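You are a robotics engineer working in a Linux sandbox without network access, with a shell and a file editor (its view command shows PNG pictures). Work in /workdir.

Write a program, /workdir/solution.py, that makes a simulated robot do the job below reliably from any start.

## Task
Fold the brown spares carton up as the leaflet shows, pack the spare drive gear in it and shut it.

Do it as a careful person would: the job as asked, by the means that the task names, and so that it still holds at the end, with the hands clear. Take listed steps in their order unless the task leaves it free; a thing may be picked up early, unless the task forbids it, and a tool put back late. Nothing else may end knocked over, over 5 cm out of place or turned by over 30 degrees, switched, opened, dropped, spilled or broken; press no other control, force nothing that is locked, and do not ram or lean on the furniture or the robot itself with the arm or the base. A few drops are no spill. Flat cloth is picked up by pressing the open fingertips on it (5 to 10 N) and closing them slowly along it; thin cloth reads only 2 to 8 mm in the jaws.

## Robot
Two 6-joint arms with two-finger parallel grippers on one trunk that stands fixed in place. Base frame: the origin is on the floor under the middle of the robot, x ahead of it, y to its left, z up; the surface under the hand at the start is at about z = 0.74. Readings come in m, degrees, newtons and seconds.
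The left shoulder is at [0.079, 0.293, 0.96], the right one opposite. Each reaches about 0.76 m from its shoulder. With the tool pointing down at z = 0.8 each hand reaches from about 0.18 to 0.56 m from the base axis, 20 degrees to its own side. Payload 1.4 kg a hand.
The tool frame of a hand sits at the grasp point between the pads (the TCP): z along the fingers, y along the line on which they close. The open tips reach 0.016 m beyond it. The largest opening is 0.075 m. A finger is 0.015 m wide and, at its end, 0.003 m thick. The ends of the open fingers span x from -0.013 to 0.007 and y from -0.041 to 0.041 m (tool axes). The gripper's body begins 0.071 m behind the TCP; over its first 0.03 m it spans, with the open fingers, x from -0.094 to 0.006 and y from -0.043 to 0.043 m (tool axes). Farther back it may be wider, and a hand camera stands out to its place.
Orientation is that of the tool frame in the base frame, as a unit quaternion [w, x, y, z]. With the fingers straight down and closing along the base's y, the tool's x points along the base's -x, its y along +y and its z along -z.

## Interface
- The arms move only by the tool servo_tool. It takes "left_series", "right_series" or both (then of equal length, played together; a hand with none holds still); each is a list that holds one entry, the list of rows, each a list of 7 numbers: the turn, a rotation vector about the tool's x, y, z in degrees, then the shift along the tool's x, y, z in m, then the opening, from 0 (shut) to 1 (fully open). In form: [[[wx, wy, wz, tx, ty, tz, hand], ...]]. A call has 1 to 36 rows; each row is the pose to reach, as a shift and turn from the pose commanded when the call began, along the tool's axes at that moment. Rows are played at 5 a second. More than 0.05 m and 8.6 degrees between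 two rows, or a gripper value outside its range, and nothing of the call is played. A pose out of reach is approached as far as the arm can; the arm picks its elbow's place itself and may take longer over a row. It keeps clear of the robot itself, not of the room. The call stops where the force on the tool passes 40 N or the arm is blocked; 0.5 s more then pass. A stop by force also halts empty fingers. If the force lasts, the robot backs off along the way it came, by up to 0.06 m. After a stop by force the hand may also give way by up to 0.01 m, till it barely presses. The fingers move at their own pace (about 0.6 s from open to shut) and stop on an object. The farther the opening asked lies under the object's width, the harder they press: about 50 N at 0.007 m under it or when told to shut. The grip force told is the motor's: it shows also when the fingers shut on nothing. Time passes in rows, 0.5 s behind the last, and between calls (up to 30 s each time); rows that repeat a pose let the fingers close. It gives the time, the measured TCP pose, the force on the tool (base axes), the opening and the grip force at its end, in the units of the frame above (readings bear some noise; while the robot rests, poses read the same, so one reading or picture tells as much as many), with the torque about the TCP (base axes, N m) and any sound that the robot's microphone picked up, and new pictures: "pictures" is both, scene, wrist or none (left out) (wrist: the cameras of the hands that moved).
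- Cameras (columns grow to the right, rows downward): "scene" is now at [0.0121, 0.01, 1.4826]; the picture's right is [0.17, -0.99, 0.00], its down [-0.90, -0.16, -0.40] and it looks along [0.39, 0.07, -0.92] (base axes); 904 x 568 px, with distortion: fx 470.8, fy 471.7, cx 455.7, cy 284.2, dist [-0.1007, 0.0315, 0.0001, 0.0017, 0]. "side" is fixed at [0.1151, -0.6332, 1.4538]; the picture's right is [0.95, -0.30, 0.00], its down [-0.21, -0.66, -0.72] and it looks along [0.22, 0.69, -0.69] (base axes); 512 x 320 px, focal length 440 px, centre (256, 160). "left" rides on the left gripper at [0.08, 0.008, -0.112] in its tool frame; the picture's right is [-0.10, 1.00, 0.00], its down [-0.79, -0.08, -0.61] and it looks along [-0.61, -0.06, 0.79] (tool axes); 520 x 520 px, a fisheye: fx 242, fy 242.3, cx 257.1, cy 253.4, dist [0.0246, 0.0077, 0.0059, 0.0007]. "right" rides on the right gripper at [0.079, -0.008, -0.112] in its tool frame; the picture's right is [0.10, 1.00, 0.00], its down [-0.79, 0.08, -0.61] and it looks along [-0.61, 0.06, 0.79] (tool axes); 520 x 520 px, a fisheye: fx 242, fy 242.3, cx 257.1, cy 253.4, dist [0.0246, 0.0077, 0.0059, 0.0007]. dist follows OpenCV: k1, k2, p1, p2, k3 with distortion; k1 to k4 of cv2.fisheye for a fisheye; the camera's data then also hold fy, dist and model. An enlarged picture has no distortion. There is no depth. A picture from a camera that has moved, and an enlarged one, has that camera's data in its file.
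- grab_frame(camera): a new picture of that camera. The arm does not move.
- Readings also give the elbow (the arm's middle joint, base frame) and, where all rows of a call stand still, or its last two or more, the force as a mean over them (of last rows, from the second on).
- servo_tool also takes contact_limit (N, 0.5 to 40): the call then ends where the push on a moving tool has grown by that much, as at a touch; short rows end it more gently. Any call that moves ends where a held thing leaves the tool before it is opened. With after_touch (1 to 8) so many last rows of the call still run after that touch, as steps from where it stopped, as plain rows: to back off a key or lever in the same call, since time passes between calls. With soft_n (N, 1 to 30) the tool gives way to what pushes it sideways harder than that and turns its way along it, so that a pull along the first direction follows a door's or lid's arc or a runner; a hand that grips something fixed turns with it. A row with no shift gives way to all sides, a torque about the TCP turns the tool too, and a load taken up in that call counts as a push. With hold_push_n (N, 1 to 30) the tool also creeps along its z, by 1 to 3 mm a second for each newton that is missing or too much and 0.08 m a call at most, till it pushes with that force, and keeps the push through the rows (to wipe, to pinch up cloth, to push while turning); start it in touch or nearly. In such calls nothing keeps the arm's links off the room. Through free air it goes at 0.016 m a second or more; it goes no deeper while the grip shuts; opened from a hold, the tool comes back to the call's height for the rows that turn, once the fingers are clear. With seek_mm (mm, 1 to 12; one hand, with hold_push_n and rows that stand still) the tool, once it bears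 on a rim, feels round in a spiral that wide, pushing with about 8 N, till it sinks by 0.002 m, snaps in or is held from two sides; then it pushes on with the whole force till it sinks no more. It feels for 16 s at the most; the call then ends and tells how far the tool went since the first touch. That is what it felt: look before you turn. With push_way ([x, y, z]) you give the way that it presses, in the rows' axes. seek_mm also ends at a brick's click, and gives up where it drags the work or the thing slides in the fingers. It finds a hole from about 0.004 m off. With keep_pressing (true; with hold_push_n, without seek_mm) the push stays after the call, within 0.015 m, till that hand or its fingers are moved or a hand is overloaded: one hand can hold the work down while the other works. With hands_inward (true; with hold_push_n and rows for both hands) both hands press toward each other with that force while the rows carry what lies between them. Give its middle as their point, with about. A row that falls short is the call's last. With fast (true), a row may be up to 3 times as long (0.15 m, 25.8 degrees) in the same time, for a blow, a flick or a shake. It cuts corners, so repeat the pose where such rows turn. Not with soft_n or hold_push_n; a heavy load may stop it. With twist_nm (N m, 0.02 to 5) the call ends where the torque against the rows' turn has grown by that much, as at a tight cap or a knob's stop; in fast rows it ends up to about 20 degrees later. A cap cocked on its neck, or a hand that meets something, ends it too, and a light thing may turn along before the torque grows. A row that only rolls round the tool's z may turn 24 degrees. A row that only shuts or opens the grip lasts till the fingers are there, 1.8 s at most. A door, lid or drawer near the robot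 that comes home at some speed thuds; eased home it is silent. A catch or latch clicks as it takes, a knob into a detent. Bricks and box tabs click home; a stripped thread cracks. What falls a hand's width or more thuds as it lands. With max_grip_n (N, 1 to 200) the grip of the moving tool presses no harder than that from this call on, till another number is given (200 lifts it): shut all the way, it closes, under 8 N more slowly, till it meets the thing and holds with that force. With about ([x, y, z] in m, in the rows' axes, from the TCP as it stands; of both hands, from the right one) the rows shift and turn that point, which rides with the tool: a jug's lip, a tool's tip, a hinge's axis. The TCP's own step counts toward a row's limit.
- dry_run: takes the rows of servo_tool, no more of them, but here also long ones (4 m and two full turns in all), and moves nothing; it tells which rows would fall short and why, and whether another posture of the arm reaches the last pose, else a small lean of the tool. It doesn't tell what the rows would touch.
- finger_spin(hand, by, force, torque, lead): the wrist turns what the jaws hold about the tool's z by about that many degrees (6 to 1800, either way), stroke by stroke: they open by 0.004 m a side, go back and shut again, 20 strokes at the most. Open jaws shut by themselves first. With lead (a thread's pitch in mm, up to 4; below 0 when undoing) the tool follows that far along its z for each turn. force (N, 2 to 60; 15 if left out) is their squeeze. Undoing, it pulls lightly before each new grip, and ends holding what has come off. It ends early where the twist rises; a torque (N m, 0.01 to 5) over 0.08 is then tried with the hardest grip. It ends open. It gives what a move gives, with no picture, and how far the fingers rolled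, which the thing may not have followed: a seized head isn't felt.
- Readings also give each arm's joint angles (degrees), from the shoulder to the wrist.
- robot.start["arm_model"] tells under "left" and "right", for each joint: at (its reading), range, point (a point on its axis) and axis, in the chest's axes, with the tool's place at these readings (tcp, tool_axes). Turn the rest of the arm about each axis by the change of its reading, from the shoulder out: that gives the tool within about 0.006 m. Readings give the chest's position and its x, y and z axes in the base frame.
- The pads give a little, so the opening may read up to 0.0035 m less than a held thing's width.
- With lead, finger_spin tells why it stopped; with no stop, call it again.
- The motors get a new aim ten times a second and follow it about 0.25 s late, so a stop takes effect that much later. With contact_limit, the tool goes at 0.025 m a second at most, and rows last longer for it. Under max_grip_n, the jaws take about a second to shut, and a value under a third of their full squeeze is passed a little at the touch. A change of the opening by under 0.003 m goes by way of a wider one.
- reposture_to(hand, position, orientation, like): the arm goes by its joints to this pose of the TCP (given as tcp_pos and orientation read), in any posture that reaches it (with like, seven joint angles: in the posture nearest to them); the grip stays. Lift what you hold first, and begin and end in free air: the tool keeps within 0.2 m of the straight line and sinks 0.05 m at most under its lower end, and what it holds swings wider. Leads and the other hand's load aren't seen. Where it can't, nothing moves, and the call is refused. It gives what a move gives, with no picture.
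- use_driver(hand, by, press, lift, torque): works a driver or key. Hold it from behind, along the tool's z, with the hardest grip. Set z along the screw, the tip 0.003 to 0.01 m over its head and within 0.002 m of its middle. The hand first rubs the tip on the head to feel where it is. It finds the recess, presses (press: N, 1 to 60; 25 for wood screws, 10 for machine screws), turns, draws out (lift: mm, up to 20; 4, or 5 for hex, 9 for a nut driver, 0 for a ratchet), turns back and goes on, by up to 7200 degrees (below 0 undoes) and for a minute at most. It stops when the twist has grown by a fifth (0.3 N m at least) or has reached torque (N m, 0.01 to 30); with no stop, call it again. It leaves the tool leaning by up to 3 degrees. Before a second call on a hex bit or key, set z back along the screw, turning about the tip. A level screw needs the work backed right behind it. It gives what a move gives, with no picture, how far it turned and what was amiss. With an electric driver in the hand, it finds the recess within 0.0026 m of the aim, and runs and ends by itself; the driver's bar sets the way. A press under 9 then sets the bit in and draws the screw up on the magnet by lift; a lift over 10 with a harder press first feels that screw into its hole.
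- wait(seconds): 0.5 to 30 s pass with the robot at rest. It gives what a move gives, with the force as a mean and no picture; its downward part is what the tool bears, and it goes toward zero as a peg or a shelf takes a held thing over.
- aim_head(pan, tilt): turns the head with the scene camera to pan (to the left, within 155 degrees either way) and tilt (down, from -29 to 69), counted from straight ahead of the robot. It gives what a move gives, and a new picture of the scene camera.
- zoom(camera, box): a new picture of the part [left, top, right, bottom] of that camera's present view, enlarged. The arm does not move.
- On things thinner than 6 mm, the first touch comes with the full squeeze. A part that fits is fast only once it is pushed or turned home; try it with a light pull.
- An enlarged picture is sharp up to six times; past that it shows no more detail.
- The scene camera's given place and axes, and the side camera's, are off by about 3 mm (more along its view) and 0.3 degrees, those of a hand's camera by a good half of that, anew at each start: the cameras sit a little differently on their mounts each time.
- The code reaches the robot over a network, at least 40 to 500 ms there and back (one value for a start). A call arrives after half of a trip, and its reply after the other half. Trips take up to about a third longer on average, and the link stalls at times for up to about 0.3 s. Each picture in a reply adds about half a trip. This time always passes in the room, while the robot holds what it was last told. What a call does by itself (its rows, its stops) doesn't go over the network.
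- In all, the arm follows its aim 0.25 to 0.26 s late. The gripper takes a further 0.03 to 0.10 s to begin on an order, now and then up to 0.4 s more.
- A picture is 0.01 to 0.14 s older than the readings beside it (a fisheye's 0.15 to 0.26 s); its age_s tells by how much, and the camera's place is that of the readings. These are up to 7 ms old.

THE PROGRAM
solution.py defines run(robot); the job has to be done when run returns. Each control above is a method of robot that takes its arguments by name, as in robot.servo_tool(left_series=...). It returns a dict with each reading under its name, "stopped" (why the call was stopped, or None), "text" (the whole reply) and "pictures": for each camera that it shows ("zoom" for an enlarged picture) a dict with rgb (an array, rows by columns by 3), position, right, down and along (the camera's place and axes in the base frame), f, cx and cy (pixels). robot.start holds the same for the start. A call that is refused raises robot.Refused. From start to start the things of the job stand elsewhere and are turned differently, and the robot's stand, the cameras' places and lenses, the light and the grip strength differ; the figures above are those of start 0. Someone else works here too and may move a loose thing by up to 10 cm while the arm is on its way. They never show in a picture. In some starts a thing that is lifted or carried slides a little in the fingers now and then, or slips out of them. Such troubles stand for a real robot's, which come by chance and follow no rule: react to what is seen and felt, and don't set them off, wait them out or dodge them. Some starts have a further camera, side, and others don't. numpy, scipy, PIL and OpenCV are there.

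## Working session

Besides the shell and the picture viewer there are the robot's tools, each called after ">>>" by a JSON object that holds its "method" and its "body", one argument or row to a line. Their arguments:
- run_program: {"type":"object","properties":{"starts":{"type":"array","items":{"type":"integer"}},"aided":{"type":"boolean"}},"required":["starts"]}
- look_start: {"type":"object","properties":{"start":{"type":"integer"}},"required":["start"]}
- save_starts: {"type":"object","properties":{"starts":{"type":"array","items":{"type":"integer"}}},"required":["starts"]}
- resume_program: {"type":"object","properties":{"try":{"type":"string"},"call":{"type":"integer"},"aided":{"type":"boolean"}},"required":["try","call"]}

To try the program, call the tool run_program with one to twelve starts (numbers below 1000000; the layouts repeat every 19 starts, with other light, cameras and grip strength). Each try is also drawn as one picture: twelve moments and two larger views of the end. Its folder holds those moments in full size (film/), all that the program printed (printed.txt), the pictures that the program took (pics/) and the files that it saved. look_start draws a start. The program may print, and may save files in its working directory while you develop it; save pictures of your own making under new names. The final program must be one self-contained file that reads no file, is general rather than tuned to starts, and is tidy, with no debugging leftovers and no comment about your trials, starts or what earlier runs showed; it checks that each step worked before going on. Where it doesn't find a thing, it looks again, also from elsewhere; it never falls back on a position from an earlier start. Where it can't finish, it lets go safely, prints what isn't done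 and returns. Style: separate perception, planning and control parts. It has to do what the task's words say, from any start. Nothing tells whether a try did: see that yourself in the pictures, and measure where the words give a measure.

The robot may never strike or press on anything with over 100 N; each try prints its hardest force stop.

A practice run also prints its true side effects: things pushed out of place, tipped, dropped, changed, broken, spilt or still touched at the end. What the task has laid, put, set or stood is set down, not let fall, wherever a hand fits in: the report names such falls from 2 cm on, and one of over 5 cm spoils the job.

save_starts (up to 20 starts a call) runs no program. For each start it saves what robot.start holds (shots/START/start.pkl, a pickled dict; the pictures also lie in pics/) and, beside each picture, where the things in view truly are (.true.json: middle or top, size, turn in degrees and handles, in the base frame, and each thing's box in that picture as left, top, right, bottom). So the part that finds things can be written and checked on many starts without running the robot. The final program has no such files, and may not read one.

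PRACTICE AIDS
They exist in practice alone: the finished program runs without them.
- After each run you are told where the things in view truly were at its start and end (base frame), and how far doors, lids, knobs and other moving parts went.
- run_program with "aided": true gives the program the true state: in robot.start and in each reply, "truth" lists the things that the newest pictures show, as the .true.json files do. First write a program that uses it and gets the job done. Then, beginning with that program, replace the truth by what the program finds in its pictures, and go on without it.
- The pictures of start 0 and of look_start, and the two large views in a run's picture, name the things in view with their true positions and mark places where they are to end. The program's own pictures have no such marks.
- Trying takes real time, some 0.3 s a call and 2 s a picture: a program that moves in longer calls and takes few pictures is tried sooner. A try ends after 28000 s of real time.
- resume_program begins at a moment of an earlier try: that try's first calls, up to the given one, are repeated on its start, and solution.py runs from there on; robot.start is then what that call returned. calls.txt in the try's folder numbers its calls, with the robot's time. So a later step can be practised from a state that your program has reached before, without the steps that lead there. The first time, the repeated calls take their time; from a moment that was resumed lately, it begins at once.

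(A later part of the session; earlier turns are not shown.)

```bash
cd /workdir && cat src/b_perception.py
```

```text
# ================================================================ perception

def sampled(image, pixels):
    pixels = np.asarray(pixels, 'f')
    return cv2.remap(image, pixels[..., 0], pixels[..., 1], cv2.INTER_LINEAR)


def camera_pose(picture):
    axes = np.array([picture['right'], picture['down'], picture['along']]).T
    return pose_of(Rotation.from_matrix(axes).as_matrix(), np.multiply(picture['position'], 1e3))


class View:
    """A picture with its lens, the camera's pose and the point that pose is corrected about."""

    def __init__(self, picture, pose, pivot, doubt):
        self.pose, self.pivot, self.doubt = pose, pivot, np.repeat(doubt, 3).astype(float)
        self.focal = np.array([picture['f'], picture.get('fy', picture['f'])])
        self.middle = np.array([picture['cx'], picture['cy']]) - .5
        self.lens = picture.get('dist')
        rgb = picture['rgb'].astype('f') + 4
        self.red = np.ascontiguousarray(rgb[..., 0])
        soft = cv2.GaussianBlur(rgb, (0, 0), .6)
        self.light = np.ascontiguousarray(soft[..., 0])
        self.warmth = np.log(soft[..., 0] / soft[..., 2])
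        warm = (self.warmth > .25) & (self.light > 70)
        card_warmth = np.median(self.warmth[warm]) if warm.sum() > 500 else .45
        self.card_light = np.median(self.light[warm]) if warm.sum() > 500 else 170.0
        self.warmth += .45 - card_warmth
        self.card = ((self.warmth > .2) & (self.light > .25 * self.card_light)).astype('f')
        self.table = ((self.warmth < -.04) & (self.light > .32 * self.card_light)).astype('f')

    def project(self, points):
        local = (points - self.pose[:3, 3]) @ self.pose[:3, :3]
        across, ahead, k = local[..., :2], local[..., 2:], self.lens
        if k is not None and len(k) == 4:
            radius = np.linalg.norm(across, axis=-1, keepdims=True) + 1e-9
            angle = np.arctan2(radius, ahead)
            flat = across / radius * angle * np.polyval([*k[::-1], 1], angle ** 2)
        else:
            flat = across / np.maximum(ahead, 1)
            if k is not None:
                square = np.minimum((flat ** 2).sum(-1, keepdims=True), 3)
                skew = np.array([k[3], k[2]])
                flat = flat * (np.polyval([k[4], k[1], k[0], 1], square)
                               + 2 * (flat @ skew)[..., None]) + square * skew
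        return flat * self.focal + self.middle

    def correct(self, step):
        self.pose = turn_about(self.pivot, step[3:], step[:3]) @ self.pose
        self.pivot = self.pivot + step[:3]


def first_hits(poses, eye, targets, skip):
    """How far along the way from the eye to each target (1 is there) card is first met."""
    nearest = np.full(len(targets), np.inf)
    for name, pose in poses.items():
        back = np.linalg.inv(pose)
        start, end = carried(back, eye), carried(back, targets)
        for face in (0, CARD):
            share = (face - start[2]) / (end[:, 2] - start[2] + 1e-9)
            hit = within(PANELS[name].outline, start + (end - start) * share[:, None])
            nearest = np.where(hit & (share > 0) & ~skip[name], np.minimum(nearest, share), nearest)
    return nearest


Edges = namedtuple('Edges', 'owner points pixels normals slope band on_card')


def visible_edges(carton, view, names=tuple(PANELS)):
    """The carton's cut edges that this view should show, and how each appears in it."""
    poses, eye = carton.panel_poses(), view.pose[:3, 3]
    owner, points, outward, depth = [], [], [], []
    for name in names:
        pose, (edge, normals) = poses[name], CUT_EDGES[name]
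        facing = unit(eye - carried(pose, edge)) @ pose[:3, 2]
        front = facing[:, None] > 0
        keep = np.abs(facing) > .12
        owner += [list(PANELS).index(name)] * keep.sum()
        points.append(carried(pose, edge + front * Z * CARD)[keep])
        outward.append(normals[keep] @ pose[:3, :3].T)
        depth.append((np.where(front, -CARD, CARD) * pose[:3, 2])[keep])
    owner = np.array(owner, int)
    points, outward, depth = (np.concatenate(part) for part in (points, outward, depth))
    pixels = view.project(points)
    along = view.project(points + np.cross(outward, depth) / CARD) - pixels
    normals = unit(along[:, ::-1] * (1, -1) + 1e-9)
    slope = np.stack([((view.project(points + axis) - pixels) * normals).sum(1)
                      for axis in (X, Y, Z)], 1)
    sign = np.sign((slope * outward).sum(1))[:, None]
    normals, slope = normals * sign, slope * sign
    band = np.maximum((slope * depth).sum(1), 0)
    own = {name: owner == i for i, name in enumerate(PANELS)}
    beside = points + depth * (band[:, None] > 0) + 4 * slope / (slope ** 2).sum(1)[:, None]
    distance = np.linalg.norm(points - eye, axis=1)
    behind = (first_hits(poses, eye, beside, own) - 1) * distance
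    keep = (first_hits(poses, eye, points - outward, own) > 1 - 1 / distance) & (behind > 8)
    keep &= np.isinf(behind) | (band > 1)
    keep &= ((pixels > 8) & (pixels < np.array(view.red.shape[::-1]) - 8)).all(1)
    return Edges(*(part[keep] for part in
                   (owner, points, pixels, normals, slope, band, np.isfinite(behind))))


def edge_strength(view, edges, offsets):
    """How much each edge, moved outward by these pixels, looks like card ending there."""
    def at(image, extra):
        moved = (offsets + np.reshape(extra, (-1, 1)))[..., None]
        return sampled(image, edges.pixels[:, None] + edges.normals[:, None] * moved)

    inside = (at(view.card, -1.5) + at(view.card, -3)) / 2
    beyond = np.where(edges.on_card[:, None], at(view.card, edges.band + 3),
                      (at(view.table, edges.band + 2.5) + at(view.table, edges.band + 4)) / 2)
    drop = (at(view.red, -1) - at(view.red, 1)) / (at(view.light, -2.5) + 20)
    return np.where(np.minimum(inside, beyond) > .7, drop, 0)


def edge_offsets(view, edges, reach):
    """How many pixels outward each edge truly lies, and whether it was found."""
    offsets = np.arange(-reach, reach + .1, .5)
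    strength = edge_strength(view, edges, offsets)
    best = (strength * np.exp(-.35 * (offsets / reach) ** 2)).argmax(1)
    row, inner = np.arange(len(best)), np.clip(best, 1, len(offsets) - 2)
    before, peak, after = (strength[row, inner + i] for i in (-1, 0, 1))
    fine = np.clip((before - after) / np.minimum(before - 2 * peak + after, -1e-6), -1, 1) / 4
    return offsets[inner] + fine * (before * after > 0), (peak > .08) & (best == inner)


Fit = namedtuple('Fit', 'found expected information')


def fit_carton(carton, views, place_doubt, fold_doubts=None, reach=12):
    """Move the carton, the named creases and the cameras, within their doubts, onto the edges seen."""
    fold_doubts = fold_doubts or {}
    first_view = 3 + len(fold_doubts)
    doubt = np.r_[place_doubt, list(fold_doubts.values()), np.ravel([v.doubt for v in views])] + 1e-4
    moved = np.zeros(len(doubt))
    moves_with = {name: np.array([name in lineage(other) for other in PANELS]) for name in fold_doubts}
    for reach in [reach] + [r for r in (30, 20, 12, 8, 5) if r <= reach] + [3, 3]:
        poses, rows, errors, seen = carton.panel_poses(), [], [], []
        for i, view in enumerate(views):
            edges = visible_edges(carton, view)
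            if len(edges.owner) == 0:
                continue
            offsets, found = edge_offsets(view, edges, reach)

            def by_turn(point):
                return np.radians(np.cross(edges.points - point, edges.slope))

            block = np.zeros((len(offsets), len(doubt)))
            block[:, :2], block[:, 2] = edges.slope[:, :2], by_turn(carton.pose[:3, 3])[:, 2]
            for j, name in enumerate(fold_doubts):
                point, axis = carton.crease(name)
                block[:, 3 + j] = (by_turn(carried(poses[name], point)) @ (poses[name][:3, :3] @ axis)
                                   * moves_with[name][edges.owner])
            block[:, first_view + 6 * i:][:, :6] = -np.c_[edges.slope, by_turn(view.pivot)]
            rows.append(block[found])
            errors.append(offsets[found])
            seen.append(np.c_[edges.owner, found])
        if not rows:
            return Fit(dict.fromkeys(PANELS, 0), dict.fromkeys(PANELS, 0), np.diag(0 * doubt))
        rows, errors, seen = np.concatenate(rows), np.concatenate(errors), np.concatenate(seen)
        step = np.zeros(len(doubt))
        for scale in [reach] + [reach / 4] * 5:
            weight = 1 / (1 + ((errors - rows @ step) / scale) ** 2) / max(1, reach / 5) ** 2
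            information = (rows.T * weight) @ rows
            step = np.linalg.solve(information + np.diag(doubt ** -2),
                                   (rows.T * weight) @ errors - moved / doubt ** 2)
        moved += step
        carton.place += step[:3]
        for j, name in enumerate(fold_doubts):
            carton.folds[name] += step[3 + j]
        for i, view in enumerate(views):
            view.correct(step[first_view + 6 * i:][:6])
    matched = seen[seen[:, 1] > 0, 0][np.abs(errors - rows @ step) < 1.5]
    return Fit({name: int((matched == i).sum()) for i, name in enumerate(PANELS)},
               {name: int((seen[:, 0] == i).sum()) for i, name in enumerate(PANELS)}, information)


def table_grid(step, height=0.0, x=(100, 760), y=(-660, 560)):
    xs, ys = np.meshgrid(np.arange(*x, step), np.arange(*y, step))
    return np.stack([xs, ys, 0 * xs + TABLE + height], -1)


def search_blank(view, step=4.0):
    """The place at which the flat blank best covers the card seen, and the share it covers."""
    grid = table_grid(step, CARD)
    pixels = view.project(grid)
    half = int(310 / step)
    card, table = (np.pad(sampled(mask, pixels), half) for mask in (view.card, view.table))
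    best = (-np.inf, None, 0)
    for yaw in range(0, 360, 3):
        shape = np.zeros((2 * half + 1,) * 2, 'f')
        for panel in PANELS.values():
            corners = panel.outline @ rotation(Z * yaw)[:2, :2].T / step + half
            cv2.fillConvexPoly(shape, np.round(corners).astype(int), 1)
        rim = cv2.dilate(shape, np.ones((9, 9))) - shape
        score = cv2.matchTemplate(card - table, shape - rim, cv2.TM_CCORR)
        row, column = np.unravel_index(score.argmax(), score.shape)
        if score[row, column] > best[0]:
            covered = (card[row:, column:][:len(shape), :len(shape)] * shape).sum() / shape.sum()
            best = (score[row, column], (*grid[row, column, :2], yaw), covered)
    return best[1:]


FINGERTIPS = np.array([(5.4, -39.2, 15.5), (5.4, 39.2, 15.5)])


def camera_shift(view, green):
    """How far a hand's camera sits from its drawn place, by where it sees the open fingertips.

    The view has the camera's drawn pose in the tool's axes; green is the brightest
    that each pixel has been, so that only the fingers are dark in it.
    """
    fine = np.arange(-10, 10, .25)
    pixels = view.project(FINGERTIPS)
    for pixel in pixels:
        patch = sampled(green, pixel + np.stack(np.meshgrid(fine, fine), -1))
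        finger, ground = np.percentile(patch[-8:], 15), np.median(patch[:16])
        dark = patch < (finger + ground) / 2
        top = np.argmax(dark.sum(1) >= 6)
        if ground < 1.3 * finger or not 8 < top < 68:
            return np.zeros(3)
        pixel += fine[np.nonzero(dark[top:top + 8])[1]].mean(), fine[top]
    return least_squares(lambda shift: (view.project(FINGERTIPS - shift) - pixels).ravel(), np.zeros(3)).x
```

```bash
cd /workdir && cat src/c_control.py
```

```text
# =================================================================== control

JOINTS = [0, 1, 3, 4, 5, 6]
STIFFNESS = np.array([250, 330, 330, 20, 14, 10]) * 1e3      # N mm a radian
SINK = .07                                                  # mm a newton, unseen by the motors
USUAL_POSTURE = np.array([0, 15, 115, 50, 90, 0.0])
NO_LOAD = np.zeros(6)

# Where a hand is to be, how wide it is open, what force and torque it is to put on
# what it touches, and the fewest rows in which it gets there.
Aim = namedtuple('Aim', 'pose width load rows', defaults=(NO_LOAD, 1))


def tool_reading(reading, name):
    w, *vector = reading[name + '_orientation']
    return pose_of(Rotation.from_quat([*vector, w]).as_matrix(),
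                   np.multiply(reading[name + '_tcp_pos'], 1e3))


class Arm:
    """One arm: its kinematics, and how its true pose differs from the one that is read.

    The errors are an offset and a gain for each joint, and a shift of the base.
    """

    DOUBT = np.array([1, 1.5, 1.5, 3, 3, 4] + [.015] * 5 + [.003] + [1.5] * 3)
    SCATTER = np.array([.7] * 3 + [.2] * 3)

    def __init__(self, name, start):
        model = start['arm_model'][name]
        chest = pose_of(np.transpose(start['chest axes']), np.multiply(start['chest position'], 1e3))
        self.name, self.side = name, 1 if name == 'left' else -1
        self.zero, self.limits = np.array(model['at'])[JOINTS], np.array(model['range'])[JOINTS]
        self.points = carried(chest, np.array(model['point'])[JOINTS] * 1e3)
        self.axes = unit(np.array(model['axis'])[JOINTS] @ chest[:3, :3].T)
        axes = Rotation.from_matrix(np.transpose(model['tool_axes'])).as_matrix()
        self.tool = chest @ pose_of(axes, np.multiply(model['tcp'], 1e3))
        self.errors = np.zeros(len(self.DOUBT))
        self.mount = np.linalg.inv(tool_reading(start, name)) @ camera_pose(start['pictures'][name])
        self.drawn_mount, self.brightest = self.mount, start['pictures'][name]['rgb'][..., 1]
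        self.accept(start)

    def chain(self, joints):
        """The tool's pose and its Jacobian (mm and radians for each radian)."""
        pose, points, axes = np.eye(4), [], []
        for point, axis, angle in zip(self.points, self.axes, joints - self.zero):
            points.append(carried(pose, point))
            axes.append(pose[:3, :3] @ axis)
            pose = pose @ turn_about(point, axis * angle)
        pose = pose @ self.tool
        return pose, np.c_[np.cross(axes, pose[:3, 3] - points), axes].T

    def solve(self, pose, joints=None):
        """The joint angles for a pose, near the given ones; None if it is out of reach."""
        if joints is None:
            way = pose[:3, 3] - self.points[0]
            joints = np.r_[self.axes[0, 2] * np.degrees(np.arctan2(way[1], way[0])), USUAL_POSTURE[1:]]
            joints[5] = rotation_vector(self.chain(joints)[0][:3, :3].T @ pose[:3, :3]) @ (
                self.tool[:3, :3].T @ self.axes[5])
        weight = np.array([1, 1, 1, 200, 200, 200])
        for _ in range(40):
            reached, jacobian = self.chain(joints)
            miss = difference(pose, reached)
            miss = np.r_[miss[:3], np.radians(miss[3:])] * weight
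            if np.linalg.norm(miss) < .02:
                return np.r_[joints[:5], wrapped(joints[5])]
            jacobian = jacobian * weight[:, None]
            step = np.degrees(np.linalg.solve(jacobian.T @ jacobian + 10 * np.eye(6), jacobian.T @ miss))
            joints = joints + step * min(1, 20 / np.abs(step).max())
        return None

    def margin(self, joints):
        if joints is None:
            return -np.inf
        return np.minimum(joints - self.limits[:, 0], self.limits[:, 1] - joints).min()

    def bias(self, joints, errors=None):
        errors = self.errors if errors is None else errors
        return errors[:6] + errors[6:12] * (joints - USUAL_POSTURE)

    def true_pose(self, joints, errors=None):
        errors = self.errors if errors is None else errors
        pose = self.chain(joints + self.bias(joints, errors))[0]
        return nudged(pose, np.r_[errors[12:], 0, 0, 0])

    def joints_for(self, aim, near=None):
        """The joint angles to command so that the soft arm truly is at the aim, with its load."""
        joints = self.solve(nudged(aim.pose, np.r_[-self.errors[12:], 0, 0, 0]), near)
        if joints is None:
            return None
        give = np.degrees(self.chain(joints)[1].T @ aim.load / STIFFNESS)
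        return joints - self.bias(joints - self.bias(joints)) + give

    def reaches(self, aim, margin=3):
        return self.margin(self.joints_for(aim)) > margin

    def read(self, reading):
        rough = np.array(reading[self.name + '_joint angles'])[JOINTS]
        exact = self.solve(tool_reading(reading, self.name), rough)
        self.joints = rough if exact is None else exact
        self.width = reading[self.name + '_width'] * 1e3
        self.felt = np.array(reading[self.name + '_force'])

    def accept(self, reading):
        """Take the pose that is read as the one commanded."""
        self.read(reading)
        self.commanded = self.joints
        self.aim = Aim(self.pose, min(self.width, OPEN))

    @property
    def pose(self):
        return self.true_pose(self.joints)

    def correct(self, shift):
        """Take in that the hand truly is this far from where it was thought to be."""
        self.errors[12:] += shift
        self.aim = self.aim._replace(pose=nudged(self.aim.pose, np.r_[shift, 0, 0, 0]))

    def line_to(self, aims, stride, twist):
        """Rows (joints, width) along straight lines through the aims."""
        rows, last, joints = [], self.aim, self.commanded
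        for aim in aims:
            step = difference(aim.pose, last.pose)
            count = int(np.ceil(max(np.linalg.norm(step[:3]) / stride,
                                    np.linalg.norm(step[3:]) / twist, aim.rows) - 1e-6))
            for share in np.arange(1, count + 1) / count:
                between = Aim(nudged(last.pose, step * share), aim.width,
                              last.load + (aim.load - last.load) * share)
                joints = self.joints_for(between, joints)
                if self.margin(joints) < 0:
                    raise Trouble(f'the {self.name} hand cannot reach where it is needed')
                rows.append((joints, aim.width))
            last = aim
        return rows

    def swing_to(self, aim):
        """Rows that take the joints straight to an aim."""
        goal = self.joints_for(aim)
        if self.margin(goal) < 0:
            raise Trouble(f'the {self.name} hand cannot reach where it is needed')
        return [(goal, aim.width)]

    def playable(self, rows):
        """The rows as (joints, pose to command, width), split where a step is too long."""
        result, joints, pose = [], self.commanded, self.chain(self.commanded)[0]
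        for goal, width in rows:
            count = 1
            while True:
                path = [joints + (goal - joints) * (i + 1) / count for i in range(count)]
                poses = [self.chain(between)[0] for between in path]
                steps = np.array([difference(b, a) for a, b in zip([pose] + poses, poses)])
                excess = max(np.linalg.norm(steps[:, :3], axis=1).max() / 48,
                             np.linalg.norm(steps[:, 3:], axis=1).max() / 8.3)
                if excess < 1:
                    break
                count = max(count + 1, int(count * excess))
            result += [(q, p, width) for q, p in zip(path, poses)]
            joints, pose = goal, poses[-1]
        return result


class Head:
    """The scene camera and the error of its given pose."""

    DOUBT = np.array([4.0] * 3 + [.35] * 3)
    SCATTER = np.array([.3] * 3 + [.02] * 3)
    mount = np.eye(4)

    def __init__(self):
        self.errors = np.zeros(6)

    def true_pose(self, given, errors=None):
        return nudged(given, self.errors if errors is None else errors)


# What an observer read, where its camera truly was in the carton's axes, how sure
# that is, and which of the carton's resting places it belongs to.
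Sighting = namedtuple('Sighting', 'observer reading camera weight epoch')


def calibrate(observers, sightings, places):
    """Find the observers' errors and the carton's places that explain the sightings best."""
    ends = np.cumsum([len(observer.DOUBT) for observer in observers])
    doubt = np.concatenate([observer.DOUBT for observer in observers] + [(20, 20, 5)] * len(places))
    base = np.r_[np.zeros(ends[-1]), np.ravel(places)]

    def misses(scaled):
        *errors, moved = np.split(base + scaled * doubt, ends)
        result = [scaled]
        for seen in sightings:
            camera = Carton(moved.reshape(-1, 3)[seen.epoch]).pose @ seen.camera
            believed = seen.observer.true_pose(seen.reading, errors[observers.index(seen.observer)])
            result.append(seen.weight @ difference(camera @ np.linalg.inv(seen.observer.mount), believed))
        return np.concatenate(result)

    start = np.r_[np.concatenate([o.errors / o.DOUBT for o in observers]), np.zeros(3 * len(places))]
    best = least_squares(misses, start, loss='soft_l1', f_scale=2.5, max_nfev=7)
    *errors, moved = np.split(base + best.x * doubt, ends)
    for observer, found in zip(observers, errors):
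        observer.errors = found
    return list(moved.reshape(-1, 3)), best.fun[len(doubt):].reshape(-1, 6)


class Rig:
    """The two arms and the cameras, moved and read in true coordinates."""

    def __init__(self, robot):
        self.robot, self.reading = robot, robot.start
        self.left, self.right = (Arm(name, robot.start) for name in ('left', 'right'))
        self.arms, self.head = (self.left, self.right), Head()
        self.scene = robot.start['pictures']['scene']

    def note(self, reading):
        self.reading = reading
        for arm in self.arms:
            arm.read(reading)

    def play(self, rows, aims, settle=0, **options):
        tracks = {arm: arm.playable(track) for arm, track in rows.items()}
        length = max(map(len, tracks.values())) + settle
        tracks = {arm: track + track[-1:] * (length - len(track)) for arm, track in tracks.items()}
        done = 0
        while done < length:
            series = {}
            for arm, track in tracks.items():
                back, series[arm] = np.linalg.inv(arm.chain(arm.commanded)[0]), []
                for _, pose, width in track[done:done + 36]:
                    step = difference(back @ pose, np.eye(4))
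                    if np.linalg.norm(step[3:]) > 160:
                        break
                    series[arm].append([*step[3:], *step[:3] / 1e3, np.clip(width / OPEN, 0, 1)])
            count = min(map(len, series.values()))
            done += count
            last_call = {key: value for key, value in options.items() if key != 'pictures' or done == length}
            self.note(self.robot.servo_tool(
                **{arm.name + '_series': [np.array(s[:count]).tolist()] for arm, s in series.items()},
                **last_call))
            if self.reading['stopped'] or 'short by' in self.reading['text']:
                for arm in tracks:
                    arm.accept(self.reading)
                raise Trouble('a move was cut short')
            for arm, track in tracks.items():
                arm.commanded = track[done - 1][0]
        for arm, aim in aims.items():
            arm.aim = aim

    def move(self, paths, stride=30, twist=7.5, **options):
        """Take each hand along straight lines through its aims."""
        self.play({arm: arm.line_to(aims, stride, twist) for arm, aims in paths.items()},
                  {arm: aims[-1] for arm, aims in paths.items()}, **options)

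    def swing(self, aims, **options):
        """Take each hand to its aim by its joints, through free air."""
        self.play({arm: arm.swing_to(aim) for arm, aim in aims.items()}, aims, **options)

    def feel_for(self, aims):
        """Lower fingertips to aims that lie on a surface, and take its height as they find it."""
        self.move({arm: [raised(aim, 7)] for arm, aim in aims.items()})
        free = {arm: arm.felt[2] for arm in aims}
        seeking = list(aims)
        for depth in (2.5, 5.5, 8.5, 12):
            self.move({arm: [raised(aims[arm], -depth)] for arm in seeking}, stride=6)
            for arm in list(seeking):
                push = arm.felt[2] - free[arm]
                above = lowest_tip(arm.pose, arm.width)[2] - lowest_tip(aims[arm].pose, aims[arm].width)[2]
                if push > 3 and above > 1 - depth:
                    arm.correct(-Z * (above + SINK * push))
                    print('   touch', arm.name, round(above + SINK * push, 1), round(push, 1))
                    seeking.remove(arm)
            if not seeking:
                return free
        raise Trouble('the table is not where it was seen')

    def hand_view(self, arm, doubt=(1.0, .25)):
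        """The picture of a hand's camera that came with the last move."""
        picture = self.reading['pictures'][arm.name]
        return View(picture, arm.pose @ arm.mount, arm.pose[:3, 3], doubt)

    def scene_view(self, picture, doubt=(.5, .05)):
        given = camera_pose(picture)
        pose = self.head.true_pose(given)
        return View(picture, pose, pose[:3, 3], doubt)

    def look(self):
        self.scene = self.robot.grab_frame(camera='scene')['pictures']['scene']
        return self.scene_view(self.scene)

    def look_closely(self, point, span):
        """An enlarged picture of the scene camera, about span wide around a point."""
        view = self.scene_view(self.scene)
        size = np.array(view.red.shape[::-1])
        half = size / size[0] * span / 2 * view.focal[0] / np.linalg.norm(point - view.pose[:3, 3])
        middle = np.clip(view.project(point), half, size - half)
        box = [int(v) for v in np.r_[middle - half, middle + half]]
        return self.scene_view(self.robot.zoom(camera='scene', box=box)['pictures']['zoom'])

    def check_mount(self, arm):
        """Correct the place of a hand's camera with a picture taken with the fingers open."""
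        picture = self.reading['pictures'][arm.name]
        arm.brightest = np.maximum(arm.brightest, picture['rgb'][..., 1])
        shift = camera_shift(View(picture, arm.drawn_mount, None, (0, 0)), arm.brightest.astype('f'))
        arm.mount = nudged(arm.drawn_mount, np.r_[shift, 0, 0, 0])
```

```bash
cd /workdir && cat src/d_planning.py src/e_job.py src/z_harness.py src/zz_exp.py
```

```text
# ================================================================== planning

TIP = 15.5
BODY = 172          # a hand has to stay this far ahead of the robot's axis


def attitude(camera, lean=(0, 0)):
    """A hand's axes: its camera towards this bearing, its wrist leaning so far to x and y."""
    up = unit(np.r_[np.tan(np.radians(lean)), 1])
    axis = np.cross(Z, up)
    tilt = np.degrees(np.arccos(up[2])) / max(np.linalg.norm(axis), 1e-9)
    return rotation(axis * tilt) @ rotation(Z * camera) @ np.diag([1.0, -1, -1])


def looking(eye, target, bearing):
    """The pose of a camera at eye that looks at target, the picture's top towards bearing."""
    along = unit(target - eye)
    right = unit(np.cross(along, np.r_[cos_sin(bearing), 0]))
    return pose_of(np.c_[right, np.cross(along, right), along], eye)


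class Site:
    """The carton's axes as the plans use them: x always towards the robot.

    With the lid on the robot's left these are mirrored, and the arms swap parts.
    """

    def __init__(self, carton):
        self.near = 1 if cos_sin(carton.place[2])[0] < 0 else -1
        self.pose = carton.pose @ np.diag([self.near, 1, 1, 1])

    def aim(self, tip, axes, width, finger=None, force=(0, 0, 0), rows=1):
        """The aim that has a fingertip's lowest pad corner at tip.

        finger says to which side that finger lies; without it tip is between the two.
        """
        side = 0 if finger is None else np.sign(axes[:, 1] @ finger)
        corner = .5 - 5 * np.clip(axes[2, 0] / .1, -1, 1)
        place = tip - axes @ (corner, side * width / 2, TIP)
        pose = self.pose @ pose_of(axes * (1, self.near, 1), place)
        force = self.pose[:3, :3] @ force
        return Aim(pose, width, np.r_[force, np.cross(carried(self.pose, tip) - pose[:3, 3], force)], rows)

    def local(self, point):
        return carried(np.linalg.inv(self.pose), point)


def raised(aim, height, width=None):
    return Aim(nudged(aim.pose, np.r_[Z * height, 0, 0, 0]), aim.width if width is None else width)


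def lowest_tip(pose, width):
    corners = [(x, y * (width / 2 + thick), TIP) for x in (-4.5, 5.5) for y in (1, -1) for thick in (0, 2)]
    corners = carried(pose, corners)
    return corners[corners[:, 2].argmin()]


def parking(arm):
    axes = attitude(180 + 45 * arm.side, (0, 0))
    return Aim(pose_of(axes, (270, 430 * arm.side, TABLE + 170)), OPEN)


def towards_base(arm, point):
    way = arm.points[0] - point
    return np.degrees(np.arctan2(way[1], way[0]))


def hovering_aim(arm, place, turn, least_lean):
    """The most upright open hand at this place, leaning towards its base as far as needed."""
    bearing = towards_base(arm, place)
    for lean in np.arange(least_lean, 46, 5):
        aim = Aim(pose_of(attitude(bearing + turn, lean * np.array(cos_sin(bearing))), place), OPEN)
        if is_possible(arm, aim):
            return aim
    return None


def is_possible(arm, aim):
    """Whether the arm reaches the aim at ease and clear of the robot's body."""
    joints = arm.joints_for(aim)
    if arm.margin(joints) < 5 or joints[2] < 30:
        return False
    hand = [(x, y * (aim.width / 2 + 26), -57) for x in (-70, 6) for y in (1, -1)]
    hand += [(x, y, -85) for x in (-94, 6) for y in (-43, 43)] + [(95, 0, -115)]
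    return carried(arm.chain(joints)[0], hand)[:, 0].min() > BODY


# Places on the blank's front and back edges that two hands can take it between.
GRIP_EDGES = [((0, -175.5), (0, 275.3))] + [
    pair for s in (1, -1) for pair in (((s * 103, -117.3), (s * 103, 117.3)),
                                       ((s * 50, -178.3), (s * -45, 275.3)))]


def edge_grip(place, edges, end, stance, gap=0.0, force=(0, 0, 0)):
    """The aim that has a pad at the blank's front (end -1) or back (end 1) edge."""
    x, y = edges[end > 0]
    camera, lean_x, lean_y = stance
    return Site(Carton(place)).aim((x, y + end * gap, 0), attitude(camera, (lean_x, end * lean_y)),
                                   45, end * Y, force)


def slide_plan(place, goal, arms, choices):
    """How to slide the blank to the goal, or as far as can be: its places, the edges, the stances."""
    step = np.r_[goal[:2] - place[:2], wrapped(goal[2] - place[2])]
    leans = ((0, 10), (-12, 10), (-22, 10), (10, 15), (20, 20), (32, 25))

    def stances(places, edges, end):
        for camera in (0, 180):
            ends = [next(((camera, *lean) for lean in leans
                          if is_possible(arms[end], edge_grip(at, edges, end, (camera, *lean)))), None)
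                    for at in (places[0], places[-1])]
            if all(ends):
                return np.linspace(*ends, len(places))
        return None

    for share in (1, .6, .3):
        count = 2 + int(share * (np.linalg.norm(step[:2]) + 4 * abs(step[2])) / 45)
        places = np.linspace(place, place + step * share, count)
        for edges in choices:
            chosen = {end: stances(places, edges, end) for end in arms}
            if all(stance is not None for stance in chosen.values()):
                return places, edges, chosen
    raise Trouble('the blank lies where the hands cannot take it')


class Hinge:
    """A place along a crease, in the site's axes, for fingers that fold its panel."""

    def __init__(self, point, way, up=Z):
        self.point, self.way, self.up = np.array(point, float), way, up

    def axes(self, angle):
        """The way along the panel and the way that it is folded on, at this angle."""
        cos, sin = cos_sin(angle)
        return cos * self.way + sin * self.up, cos * self.up - sin * self.way

    def outside(self, angle, radius, clear=0.0):
        along, onward = self.axes(angle)
        return self.point + along * radius - onward * (CARD / 2 + clear)


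class Scoop:
    """The strokes with which one finger's pad raises a panel that lies on the table.

    Pushed hard along the panel, its edge sticks to the pad and comes up with it. That
    leaves the crease a little bent, so that the second stroke takes it from lower down.
    """

    def __init__(self, site, hinge, length, moment, axes, width=40):
        self.site, self.hinge, self.length, self.moment = site, hinge, length, moment
        self.axes, self.width = axes, width

    def at(self, tip, force=(0, 0, 0), rows=1):
        return self.site.aim(tip, self.axes, self.width, self.hinge.way, force, rows)

    def beside(self, gap, height=0.0, push=0.0, press=0.0, rows=1):
        tip = self.hinge.outside(0, self.length + gap) + Z * height
        return self.at(tip, -push * self.hinge.way - press * Z, rows)

    def arc(self, angle, radius, push=0.0, lower=0.0, share=1.0):
        along, onward = self.hinge.axes(angle)
        force = share * self.moment / radius * onward - push * along
        return self.at(self.hinge.outside(angle, radius) - Z * lower, force)

    def lift(self, push, angles):
        return ([self.beside(8, press=2), self.beside(0, 0, 2, 2, rows=2), self.beside(0, 0, push, 2, rows=3)]
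                + [self.arc(angle, self.length, push) for angle in angles])

    def let_down(self, angle):
        return [self.arc(angle, self.length, share=0)._replace(rows=2), self.beside(11, 25), self.beside(10)]

    def bend(self, top, radius):
        upright = [self.arc(38, self.length, 4, 4), self.arc(48, self.length, 2, 9),
                   self.arc(60, (self.length + radius) / 2, 1)]
        return upright + [self.arc(angle, radius) for angle in np.linspace(75, top, 6)]

    def release(self, top, radius):
        return ([self.arc(angle, radius, share=0) for angle in np.linspace(top - 10, 45, 6)]
                + [self.beside(-8, 30), self.beside(-8, 100)])


def ear_sweep(site, s, end, top=1.0):
    """The way of an inner finger that folds an ear round and pinches it against its side."""
    hinge = Hinge((s * 76.5, end * 58.2, 0), end * Y, -s * X)
    axes = attitude(end * 90, (0, end * 22))
    depth = Z * 36

    def at(tip, width, force=(0, 0, 0), rows=1):
        return site.aim(tip, axes, width, -s * X, force, rows)

    start = np.array([s * 108, end * 88, 36])
    path = [at(start + Z * 60, 0), at(start, 0)]
    for angle, clear in ((0, 3), (20, 5), (40, 8), (60, 12), (80, 13), (100, 13), (120, 11), (140, 6), (155, 2)):
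        tip = hinge.outside(angle, 28, clear) + depth
        path.append(at(tip, max(0, 88 - s * tip[0]), hinge.axes(angle)[1] * 2.2))
    return path


def ear_pinch(site, s, end, width, height=36):
    return site.aim((s * 77.5, end * 30, height), attitude(end * 90, (0, end * 22)), width)


# =================================================================== the job

class Job:
    def __init__(self, robot):
        self.rig = Rig(robot)
        self.carton = None
        self.sightings, self.places = [], []

    @property
    def site(self):
        return Site(self.carton)

    @property
    def front(self):
        """The arm at the front wall's end of the carton."""
        return self.rig.left if self.site.near > 0 else self.rig.right

    @property
    def back(self):
        """The arm at the lid's end of the carton."""
        return self.rig.right if self.site.near > 0 else self.rig.left

    def park(self):
        self.rig.swing({arm: parking(arm) for arm in self.rig.arms}, settle=1)

    def find_blank(self):
        view = self.rig.look()
        place, covered = search_blank(view)
        if covered < .5:
            raise Trouble('the flat carton is not to be seen')
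        self.carton = Carton(place)
        fit_carton(self.carton, [view], (20, 20, 5), reach=8)

    def sight(self, observer, view, reading, reach):
        """Keep for the calibration where this picture shows its camera to be."""
        fit = fit_carton(self.carton.copy(), [view], (0, 0, 0), reach=reach)
        if sum(fit.found.values()) < 60:
            return
        spread = np.linalg.inv(fit.information[3:, 3:] + np.diag(view.doubt ** -2)) + np.diag(observer.SCATTER ** 2)
        camera = np.linalg.inv(self.carton.pose) @ view.pose
        weight = np.linalg.cholesky(np.linalg.inv(spread)).T
        self.sightings.append(Sighting(observer, reading, camera, weight, len(self.places) - 1))

    def calibrate(self, postures):
        """Look at the flat blank from these postures and learn the arms' errors from it."""
        rig = self.rig
        known = bool(self.sightings)
        self.places.append(self.carton.place.copy())
        view = rig.scene_view(rig.scene, (6, .6))
        self.sight(rig.head, view, camera_pose(rig.scene), 5)
        for aims in postures:
            rig.swing(aims, settle=1, pictures='wrist')
            for arm in aims:
                rig.check_mount(arm)
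                self.sight(arm, rig.hand_view(arm, (12, 5)), arm.joints, 12 if known else 30)
        self.places, misses = calibrate([*rig.arms, rig.head], self.sightings, self.places)
        self.carton.place = self.places[-1].copy()
        for arm in rig.arms:
            arm.aim = Aim(arm.true_pose(arm.commanded), arm.aim.width)
        print('calibration', np.abs(misses).max(1), [(a.errors[:6], a.errors[12:], a.mount[:3, 3]) for a in rig.arms], rig.head.errors, self.carton.place)

    def survey(self):
        self.park()
        self.rig.robot.aim_head(pan=0, tilt=66)
        self.find_blank()
        middle = carried(self.carton.pose, Y * 50)
        postures = []
        for turn, lean in ((70, 0), (-70, 15)):
            aims = {}
            for arm in self.rig.arms:
                for away in range(140, 400, 40):
                    tip = np.array([np.clip(middle[0], 300, 350), middle[1] + arm.side * away, TABLE + 120])
                    aims[arm] = hovering_aim(arm, tip, turn * arm.side, lean)
                    if aims[arm]:
                        break
            postures.append({arm: aim for arm, aim in aims.items() if aim})
        self.calibrate(postures)

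    def slide(self, goal, choices):
        """Take the blank between the two hands' pads and slide it towards the goal."""
        rig, arms = self.rig, {-1: self.front, 1: self.back}
        places, edges, stances = slide_plan(self.carton.place, goal, arms, choices)
        pull = {end: np.array([0, 0, -1.0]) for end in arms}

        def grips(i, gap=0.0, squeeze=0.0, share=0.0):
            return {arm: edge_grip(places[i], edges, end, stances[end][i], gap, share * pull[end] - end * squeeze * Y)
                    for end, arm in arms.items()}

        def follow(*steps):
            rig.move({arm: [aims[arm] for aims in steps] for arm in arms.values()}, stride=15)

        rig.swing({arm: raised(aim, 70) for arm, aim in grips(0, 9).items()})
        free = rig.feel_for(grips(0, 9))
        follow(grips(0, 9, 0, 1), grips(0, 0, 2, 1), grips(0, 0, 4, 1))
        for i in [*range(1, len(places)), -1, -1]:
            follow(grips(i, 0, 4, 1))
            axes = Site(Carton(places[i])).pose[:3, :3]
            lag = {end: (arm.aim.pose - arm.pose)[:3, 3] @ axes for end, arm in arms.items()}
            common = (lag[1][1] + lag[-1][1]) / 2
            for end, arm in arms.items():
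                pull[end] += np.clip((.2 * lag[end][0], .2 * common, .5 * (arm.felt[2] - free[arm] - 4)), -3, 3)
            say('slide', lag, pull)
        for end in arms:
            pull[end][:2] = 0
        follow(grips(-1, 0, 3, 1), grips(-1, 0, 0, 1), grips(-1, 12, 0, 1),
               {arm: raised(aim, 70) for arm, aim in grips(-1, 12).items()})
        self.carton.place = places[-1]

    def bring_to(self, ahead, choices, find):
        """Slide the carton until it lies squarely in front of the robot, so far ahead."""
        goal = np.array([ahead, 0, 90 + 90 * self.site.near])
        for _ in range(6):
            miss = self.carton.place - goal
            if abs(miss[0]) < 7 and abs(miss[1]) < 20 and abs(wrapped(miss[2])) < 4:
                return
            self.slide(goal, choices)
            self.park()
            find()
            say('slid', self.carton.place)
        raise Trouble('the carton does not slide to where it can be folded')

    def arrange(self):
        self.bring_to(300, GRIP_EDGES, self.find_blank)
        site = self.site
        postures = []
        for x, y, camera, lean in ((-30, 120, 145, (-10, 10)), (0, 130, 90, (0, 0)), (30, 110, 0, (5, 20)), (-60, 100, 90, (-12, 25)), (20, 120, -40, (-15, 15))):
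            postures.append({self.back: site.aim((x, y + 30, 90), attitude(camera - 15, lean), OPEN),
                             self.front: site.aim((x, -y, 90), attitude(15 - camera, np.multiply(lean, (1, -1))), OPEN)})
        self.calibrate(postures)

    def observe(self, loose=()):
        """Look at the carton with the hands out of the way; the loose creases may have turned."""
        self.park()
        view = self.rig.look_closely(carried(self.carton.pose, Y * 40), 560)
        dump(self, view)
        fit = fit_carton(self.carton, [view], (8, 8, 3), dict.fromkeys(loose, 10), reach=20)
        say('seen', self.carton.place, {k: round(self.carton.folds[k]) for k in loose})

    def hold(self, arm, spot, axes, force):
        """Pin the carton to the table with the shut fingers."""
        def pressing(share):
            return self.site.aim((*spot, CARD + SINK * share * force[2]), axes, 0, None,
                                 np.multiply(force, (share > .9, share > .9, share)), 2 if share else 1)

        self.rig.swing({arm: raised(pressing(0), 85)})
        self.rig.move({arm: [raised(pressing(0), 6), pressing(0), pressing(.6), pressing(1)]}, settle=1)

    def withdraw(self, arm, height=85):
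        rest = raised(arm.aim, 2)._replace(rows=2)
        self.rig.move({arm: [rest, raised(rest, height)]})

    def scoop(self, arm, scoop, push, first):
        """Get the pad well under the edge of a panel that lies on the table."""
        rig = self.rig
        rig.feel_for({arm: scoop.beside(8)})
        for _ in range(3):
            rig.move({arm: scoop.lift(push, np.linspace(0, first, 5)[1:])})
            say('first', tipinfo(self.site, arm))
            rig.move({arm: scoop.let_down(first) + scoop.lift(8, (9, 19, 30))})
            say('second', tipinfo(self.site, arm))
            if np.linalg.norm((arm.pose - arm.aim.pose)[:3, 3]) < 16:
                return
            rig.move({arm: scoop.let_down(30)})
        raise Trouble('a panel does not come up from the table')

    def raise_side(self, s):
        rig, worker, holder = self.rig, self.front, self.back
        scoop = Scoop(self.site, Hinge((s * 76.5, -35, CARD / 2), s * X), 55, 175,
                      attitude(-90, (3 * s, -12)))
        rig.swing({worker: scoop.beside(8, 85)})
        if s < 0:
            self.hold(holder, (30, 48), attitude(-60, (5, 25)), (-6, 0, -25))
        else:
            self.hold(holder, (-10, 48), attitude(0, (10, 25)), (6, 0, -25))
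        self.scoop(worker, scoop, 14, 30)
        rig.move({worker: scoop.bend(145, 37)}, settle=3)
        say('bent', tipinfo(self.site, worker))
        rig.move({worker: scoop.release(145, 37)})
        self.withdraw(holder)
        side = 'side', s * self.site.near
        self.carton.folds[side] = 70
        self.observe([side])

    def far_side(self):
        self.raise_side(-1)

    def near_side(self):
        self.bring_to(348, GRIP_EDGES[:1], self.observe)
        self.raise_side(1)

    def fold_ear(self, s, end):
        rig, site = self.rig, self.site
        worker, holder = (self.front, self.back) if end < 0 else (self.back, self.front)
        path = ear_sweep(site, s, end)
        rig.swing({worker: path[0]})
        self.hold(holder, (15, -end * 88), attitude(end * 60, (0, -end * 22)), (0, 0, -14))
        for part in (path[1:4], path[4:6], path[6:8], path[8:]):
            rig.move({worker: part}, stride=12)
            say('sweep', tipinfo(site, worker))
        rig.move({worker: [ear_pinch(site, s, end, 12), ear_pinch(site, s, end, 0)]}, settle=5, max_grip_n=20)
        say('pinch', tipinfo(site, worker))
        rig.move({worker: [ear_pinch(site, s, end, 30)._replace(rows=2), ear_pinch(site, s, end, 30, 110)]})
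        say('off')
        self.withdraw(holder)

    def front_ears(self):
        for s in (-1, 1):
            self.fold_ear(s, -1)

    def back_ears(self):
        for s in (-1, 1):
            self.fold_ear(s, 1)


# ---- development harness (not part of the final program)
import pickle, glob, os, time, traceback
np.set_printoptions(precision=1, suppress=True, linewidth=200)
SHORT={'left front ear':'LFE','right front ear':'RFE','left back ear':'LBE','right back ear':'RBE','left side':'LS','right side':'RS','front wall':'FW','wall top':'WT','inner wall':'IW','back wall':'BW','lid':'LID','lid flap':'FL','left lid wing':'LW','right lid wing':'RW'}
KEY={'LFE':('front ear',-1),'RFE':('front ear',1),'LBE':('back ear',-1),'RBE':('back ear',1),'LS':('side',-1),'RS':('side',1),'FW':'front wall','WT':'wall top','IW':'inner wall','BW':'back wall','LID':'lid','FL':'flap','LW':('wing',-1),'RW':('wing',1)}
class Spy:
    def __init__(s,robot,calls=0): s.r=robot; s.calls=calls; s.start=robot.start; s.Refused=robot.Refused; s.T={}; s.take(robot.start); s.record=[]
    def take(s,r):
        if 'clock' in r: s.last=r
        for t in r.get('truth',[]) or []: s.T[t['name']]=t
    def __getattr__(s,k):
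        def call(**kw):
            r=getattr(s.r,k)(**kw); s.calls+=1
            if k!='dry_run':
                s.take(r)
                extra=[l for l in r['text'].split('\n') if not l.startswith(('stops so','left_','right_','clock','chest','head pan','truth')) and 'joints allow' not in l and l.strip() and 'picture' not in l]
                if extra and k=='servo_tool' or r.get('stopped'): print('  NOTE',s.calls,r.get('stopped'),[e[:160] for e in extra])
            return r
        return call
    def folds(s): return {v:s.T['brown spares carton '+k]['now'] for k,v in SHORT.items() if 'brown spares carton '+k in s.T}
    def truth(s):
        c=s.T.get('brown spares carton')
        return (f"{np.array(c['centre'])*1e3} {c['yaw']} t{c['tilt']} " if c else '')+' '.join(f'{k}={v:.0f}' for k,v in s.folds().items() if abs(v)>.5)
SPY=None
def say(*a): print(f"[{SPY.calls} {SPY.last['clock']:.0f}s]",*a,'|',SPY.truth(),flush=True)
def tipinfo(site,arm): return f"{arm.name} tip {site.local(lowest_tip(arm.pose,arm.width))} off {site.pose[:3,:3].T@(arm.pose[:3,3]-arm.aim.pose[:3,3])} F {site.pose[:3,:3].T@arm.felt} w {arm.width:.1f}"
def dump(job,view):
    with open(f'view{SPY.calls:03d}.pkl','wb') as f: pickle.dump((view.picture,view.pose,view.pivot,job.carton.place,job.carton.folds,SPY.folds(),SPY.T),f)
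_vinit=View.__init__
def vinit(s,picture,*a,**k): _vinit(s,picture,*a,**k); s.picture=picture
View.__init__=vinit
class Pk(pickle.Pickler):
    def persistent_id(s,o): return 'robot' if isinstance(o,Spy) else None
    def reducer_override(s,o):
        if isinstance(o,type) and globals().get(o.__name__) is o and o.__module__==Arm.__module__: return eval,(f'__import__("builtins").DEVG["{o.__name__}"]',)
        return NotImplemented
class Up(pickle.Unpickler):
    def persistent_load(s,k): return SPY
import builtins; builtins.DEVG=globals()
def mark(r): return f"{r['clock']:.1f}_{r['left_tcp_pos'][0]:.3f}_{r['right_tcp_pos'][1]:.3f}"
def checkpoint(job,index,name):
    SPY.wait(seconds=.5); r=SPY.last
    with open(f'/workdir/state/{mark(r)}.pkl','wb') as f: Pk(f).dump((job,index,SPY.calls,SPY.T,np.r_[r['clock'],r['left_tcp_pos'],r['right_tcp_pos']]))
    say('CHECKPOINT after',name,'call',SPY.calls)
LOG=[]
_play=Rig.play
def play(self,rows,aims,**kw):
    try: _play(self,rows,aims,**kw)
    finally:
        for a in self.arms: LOG.append((a.name,a in rows,a.commanded,a.joints,np.degrees(0)+a.chain(a.joints)[1],a.felt,np.array(self.reading[a.name+'_ft_torque'])))
Rig.play=play
def run(robot):
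    global SPY
    SPY=Spy(robot); first=0
    if robot.start['clock']>1:
        r=robot.start; key=np.r_[r['clock'],r['left_tcp_pos'],r['right_tcp_pos']]
        fs=sorted(glob.glob('/workdir/state/*.pkl'),key=lambda f:(round(np.abs((np.array(os.path.basename(f)[:-4].split('_'),float)-key[[0,1,5]])*[.002,1,1]).sum(),4),-os.path.getmtime(f)))
        job,first,SPY.calls,T,k=Up(open(fs[0],'rb')).load(); SPY.T={**T,**SPY.T}; print('resumed',fs[0],(k-key)*1e3)
    else: job=Job(SPY)
    try:
        for i,name in list(enumerate(STAGES))[first:]:
            t=time.process_time(); (getattr(job,name)() if hasattr(job,name) else globals()[name](job)); print(f'  cpu {time.process_time()-t:.1f}'); checkpoint(job,i+1,name)
    except Exception as e: say('FAILED',repr(e),[f'{f.name}:{f.lineno}' for f in traceback.extract_tb(e.__traceback__)])
    pickle.dump(LOG,open('log.pkl','wb'))
STAGES=['survey','arrange','far_side','near_side','front_ears','back_ears']
```

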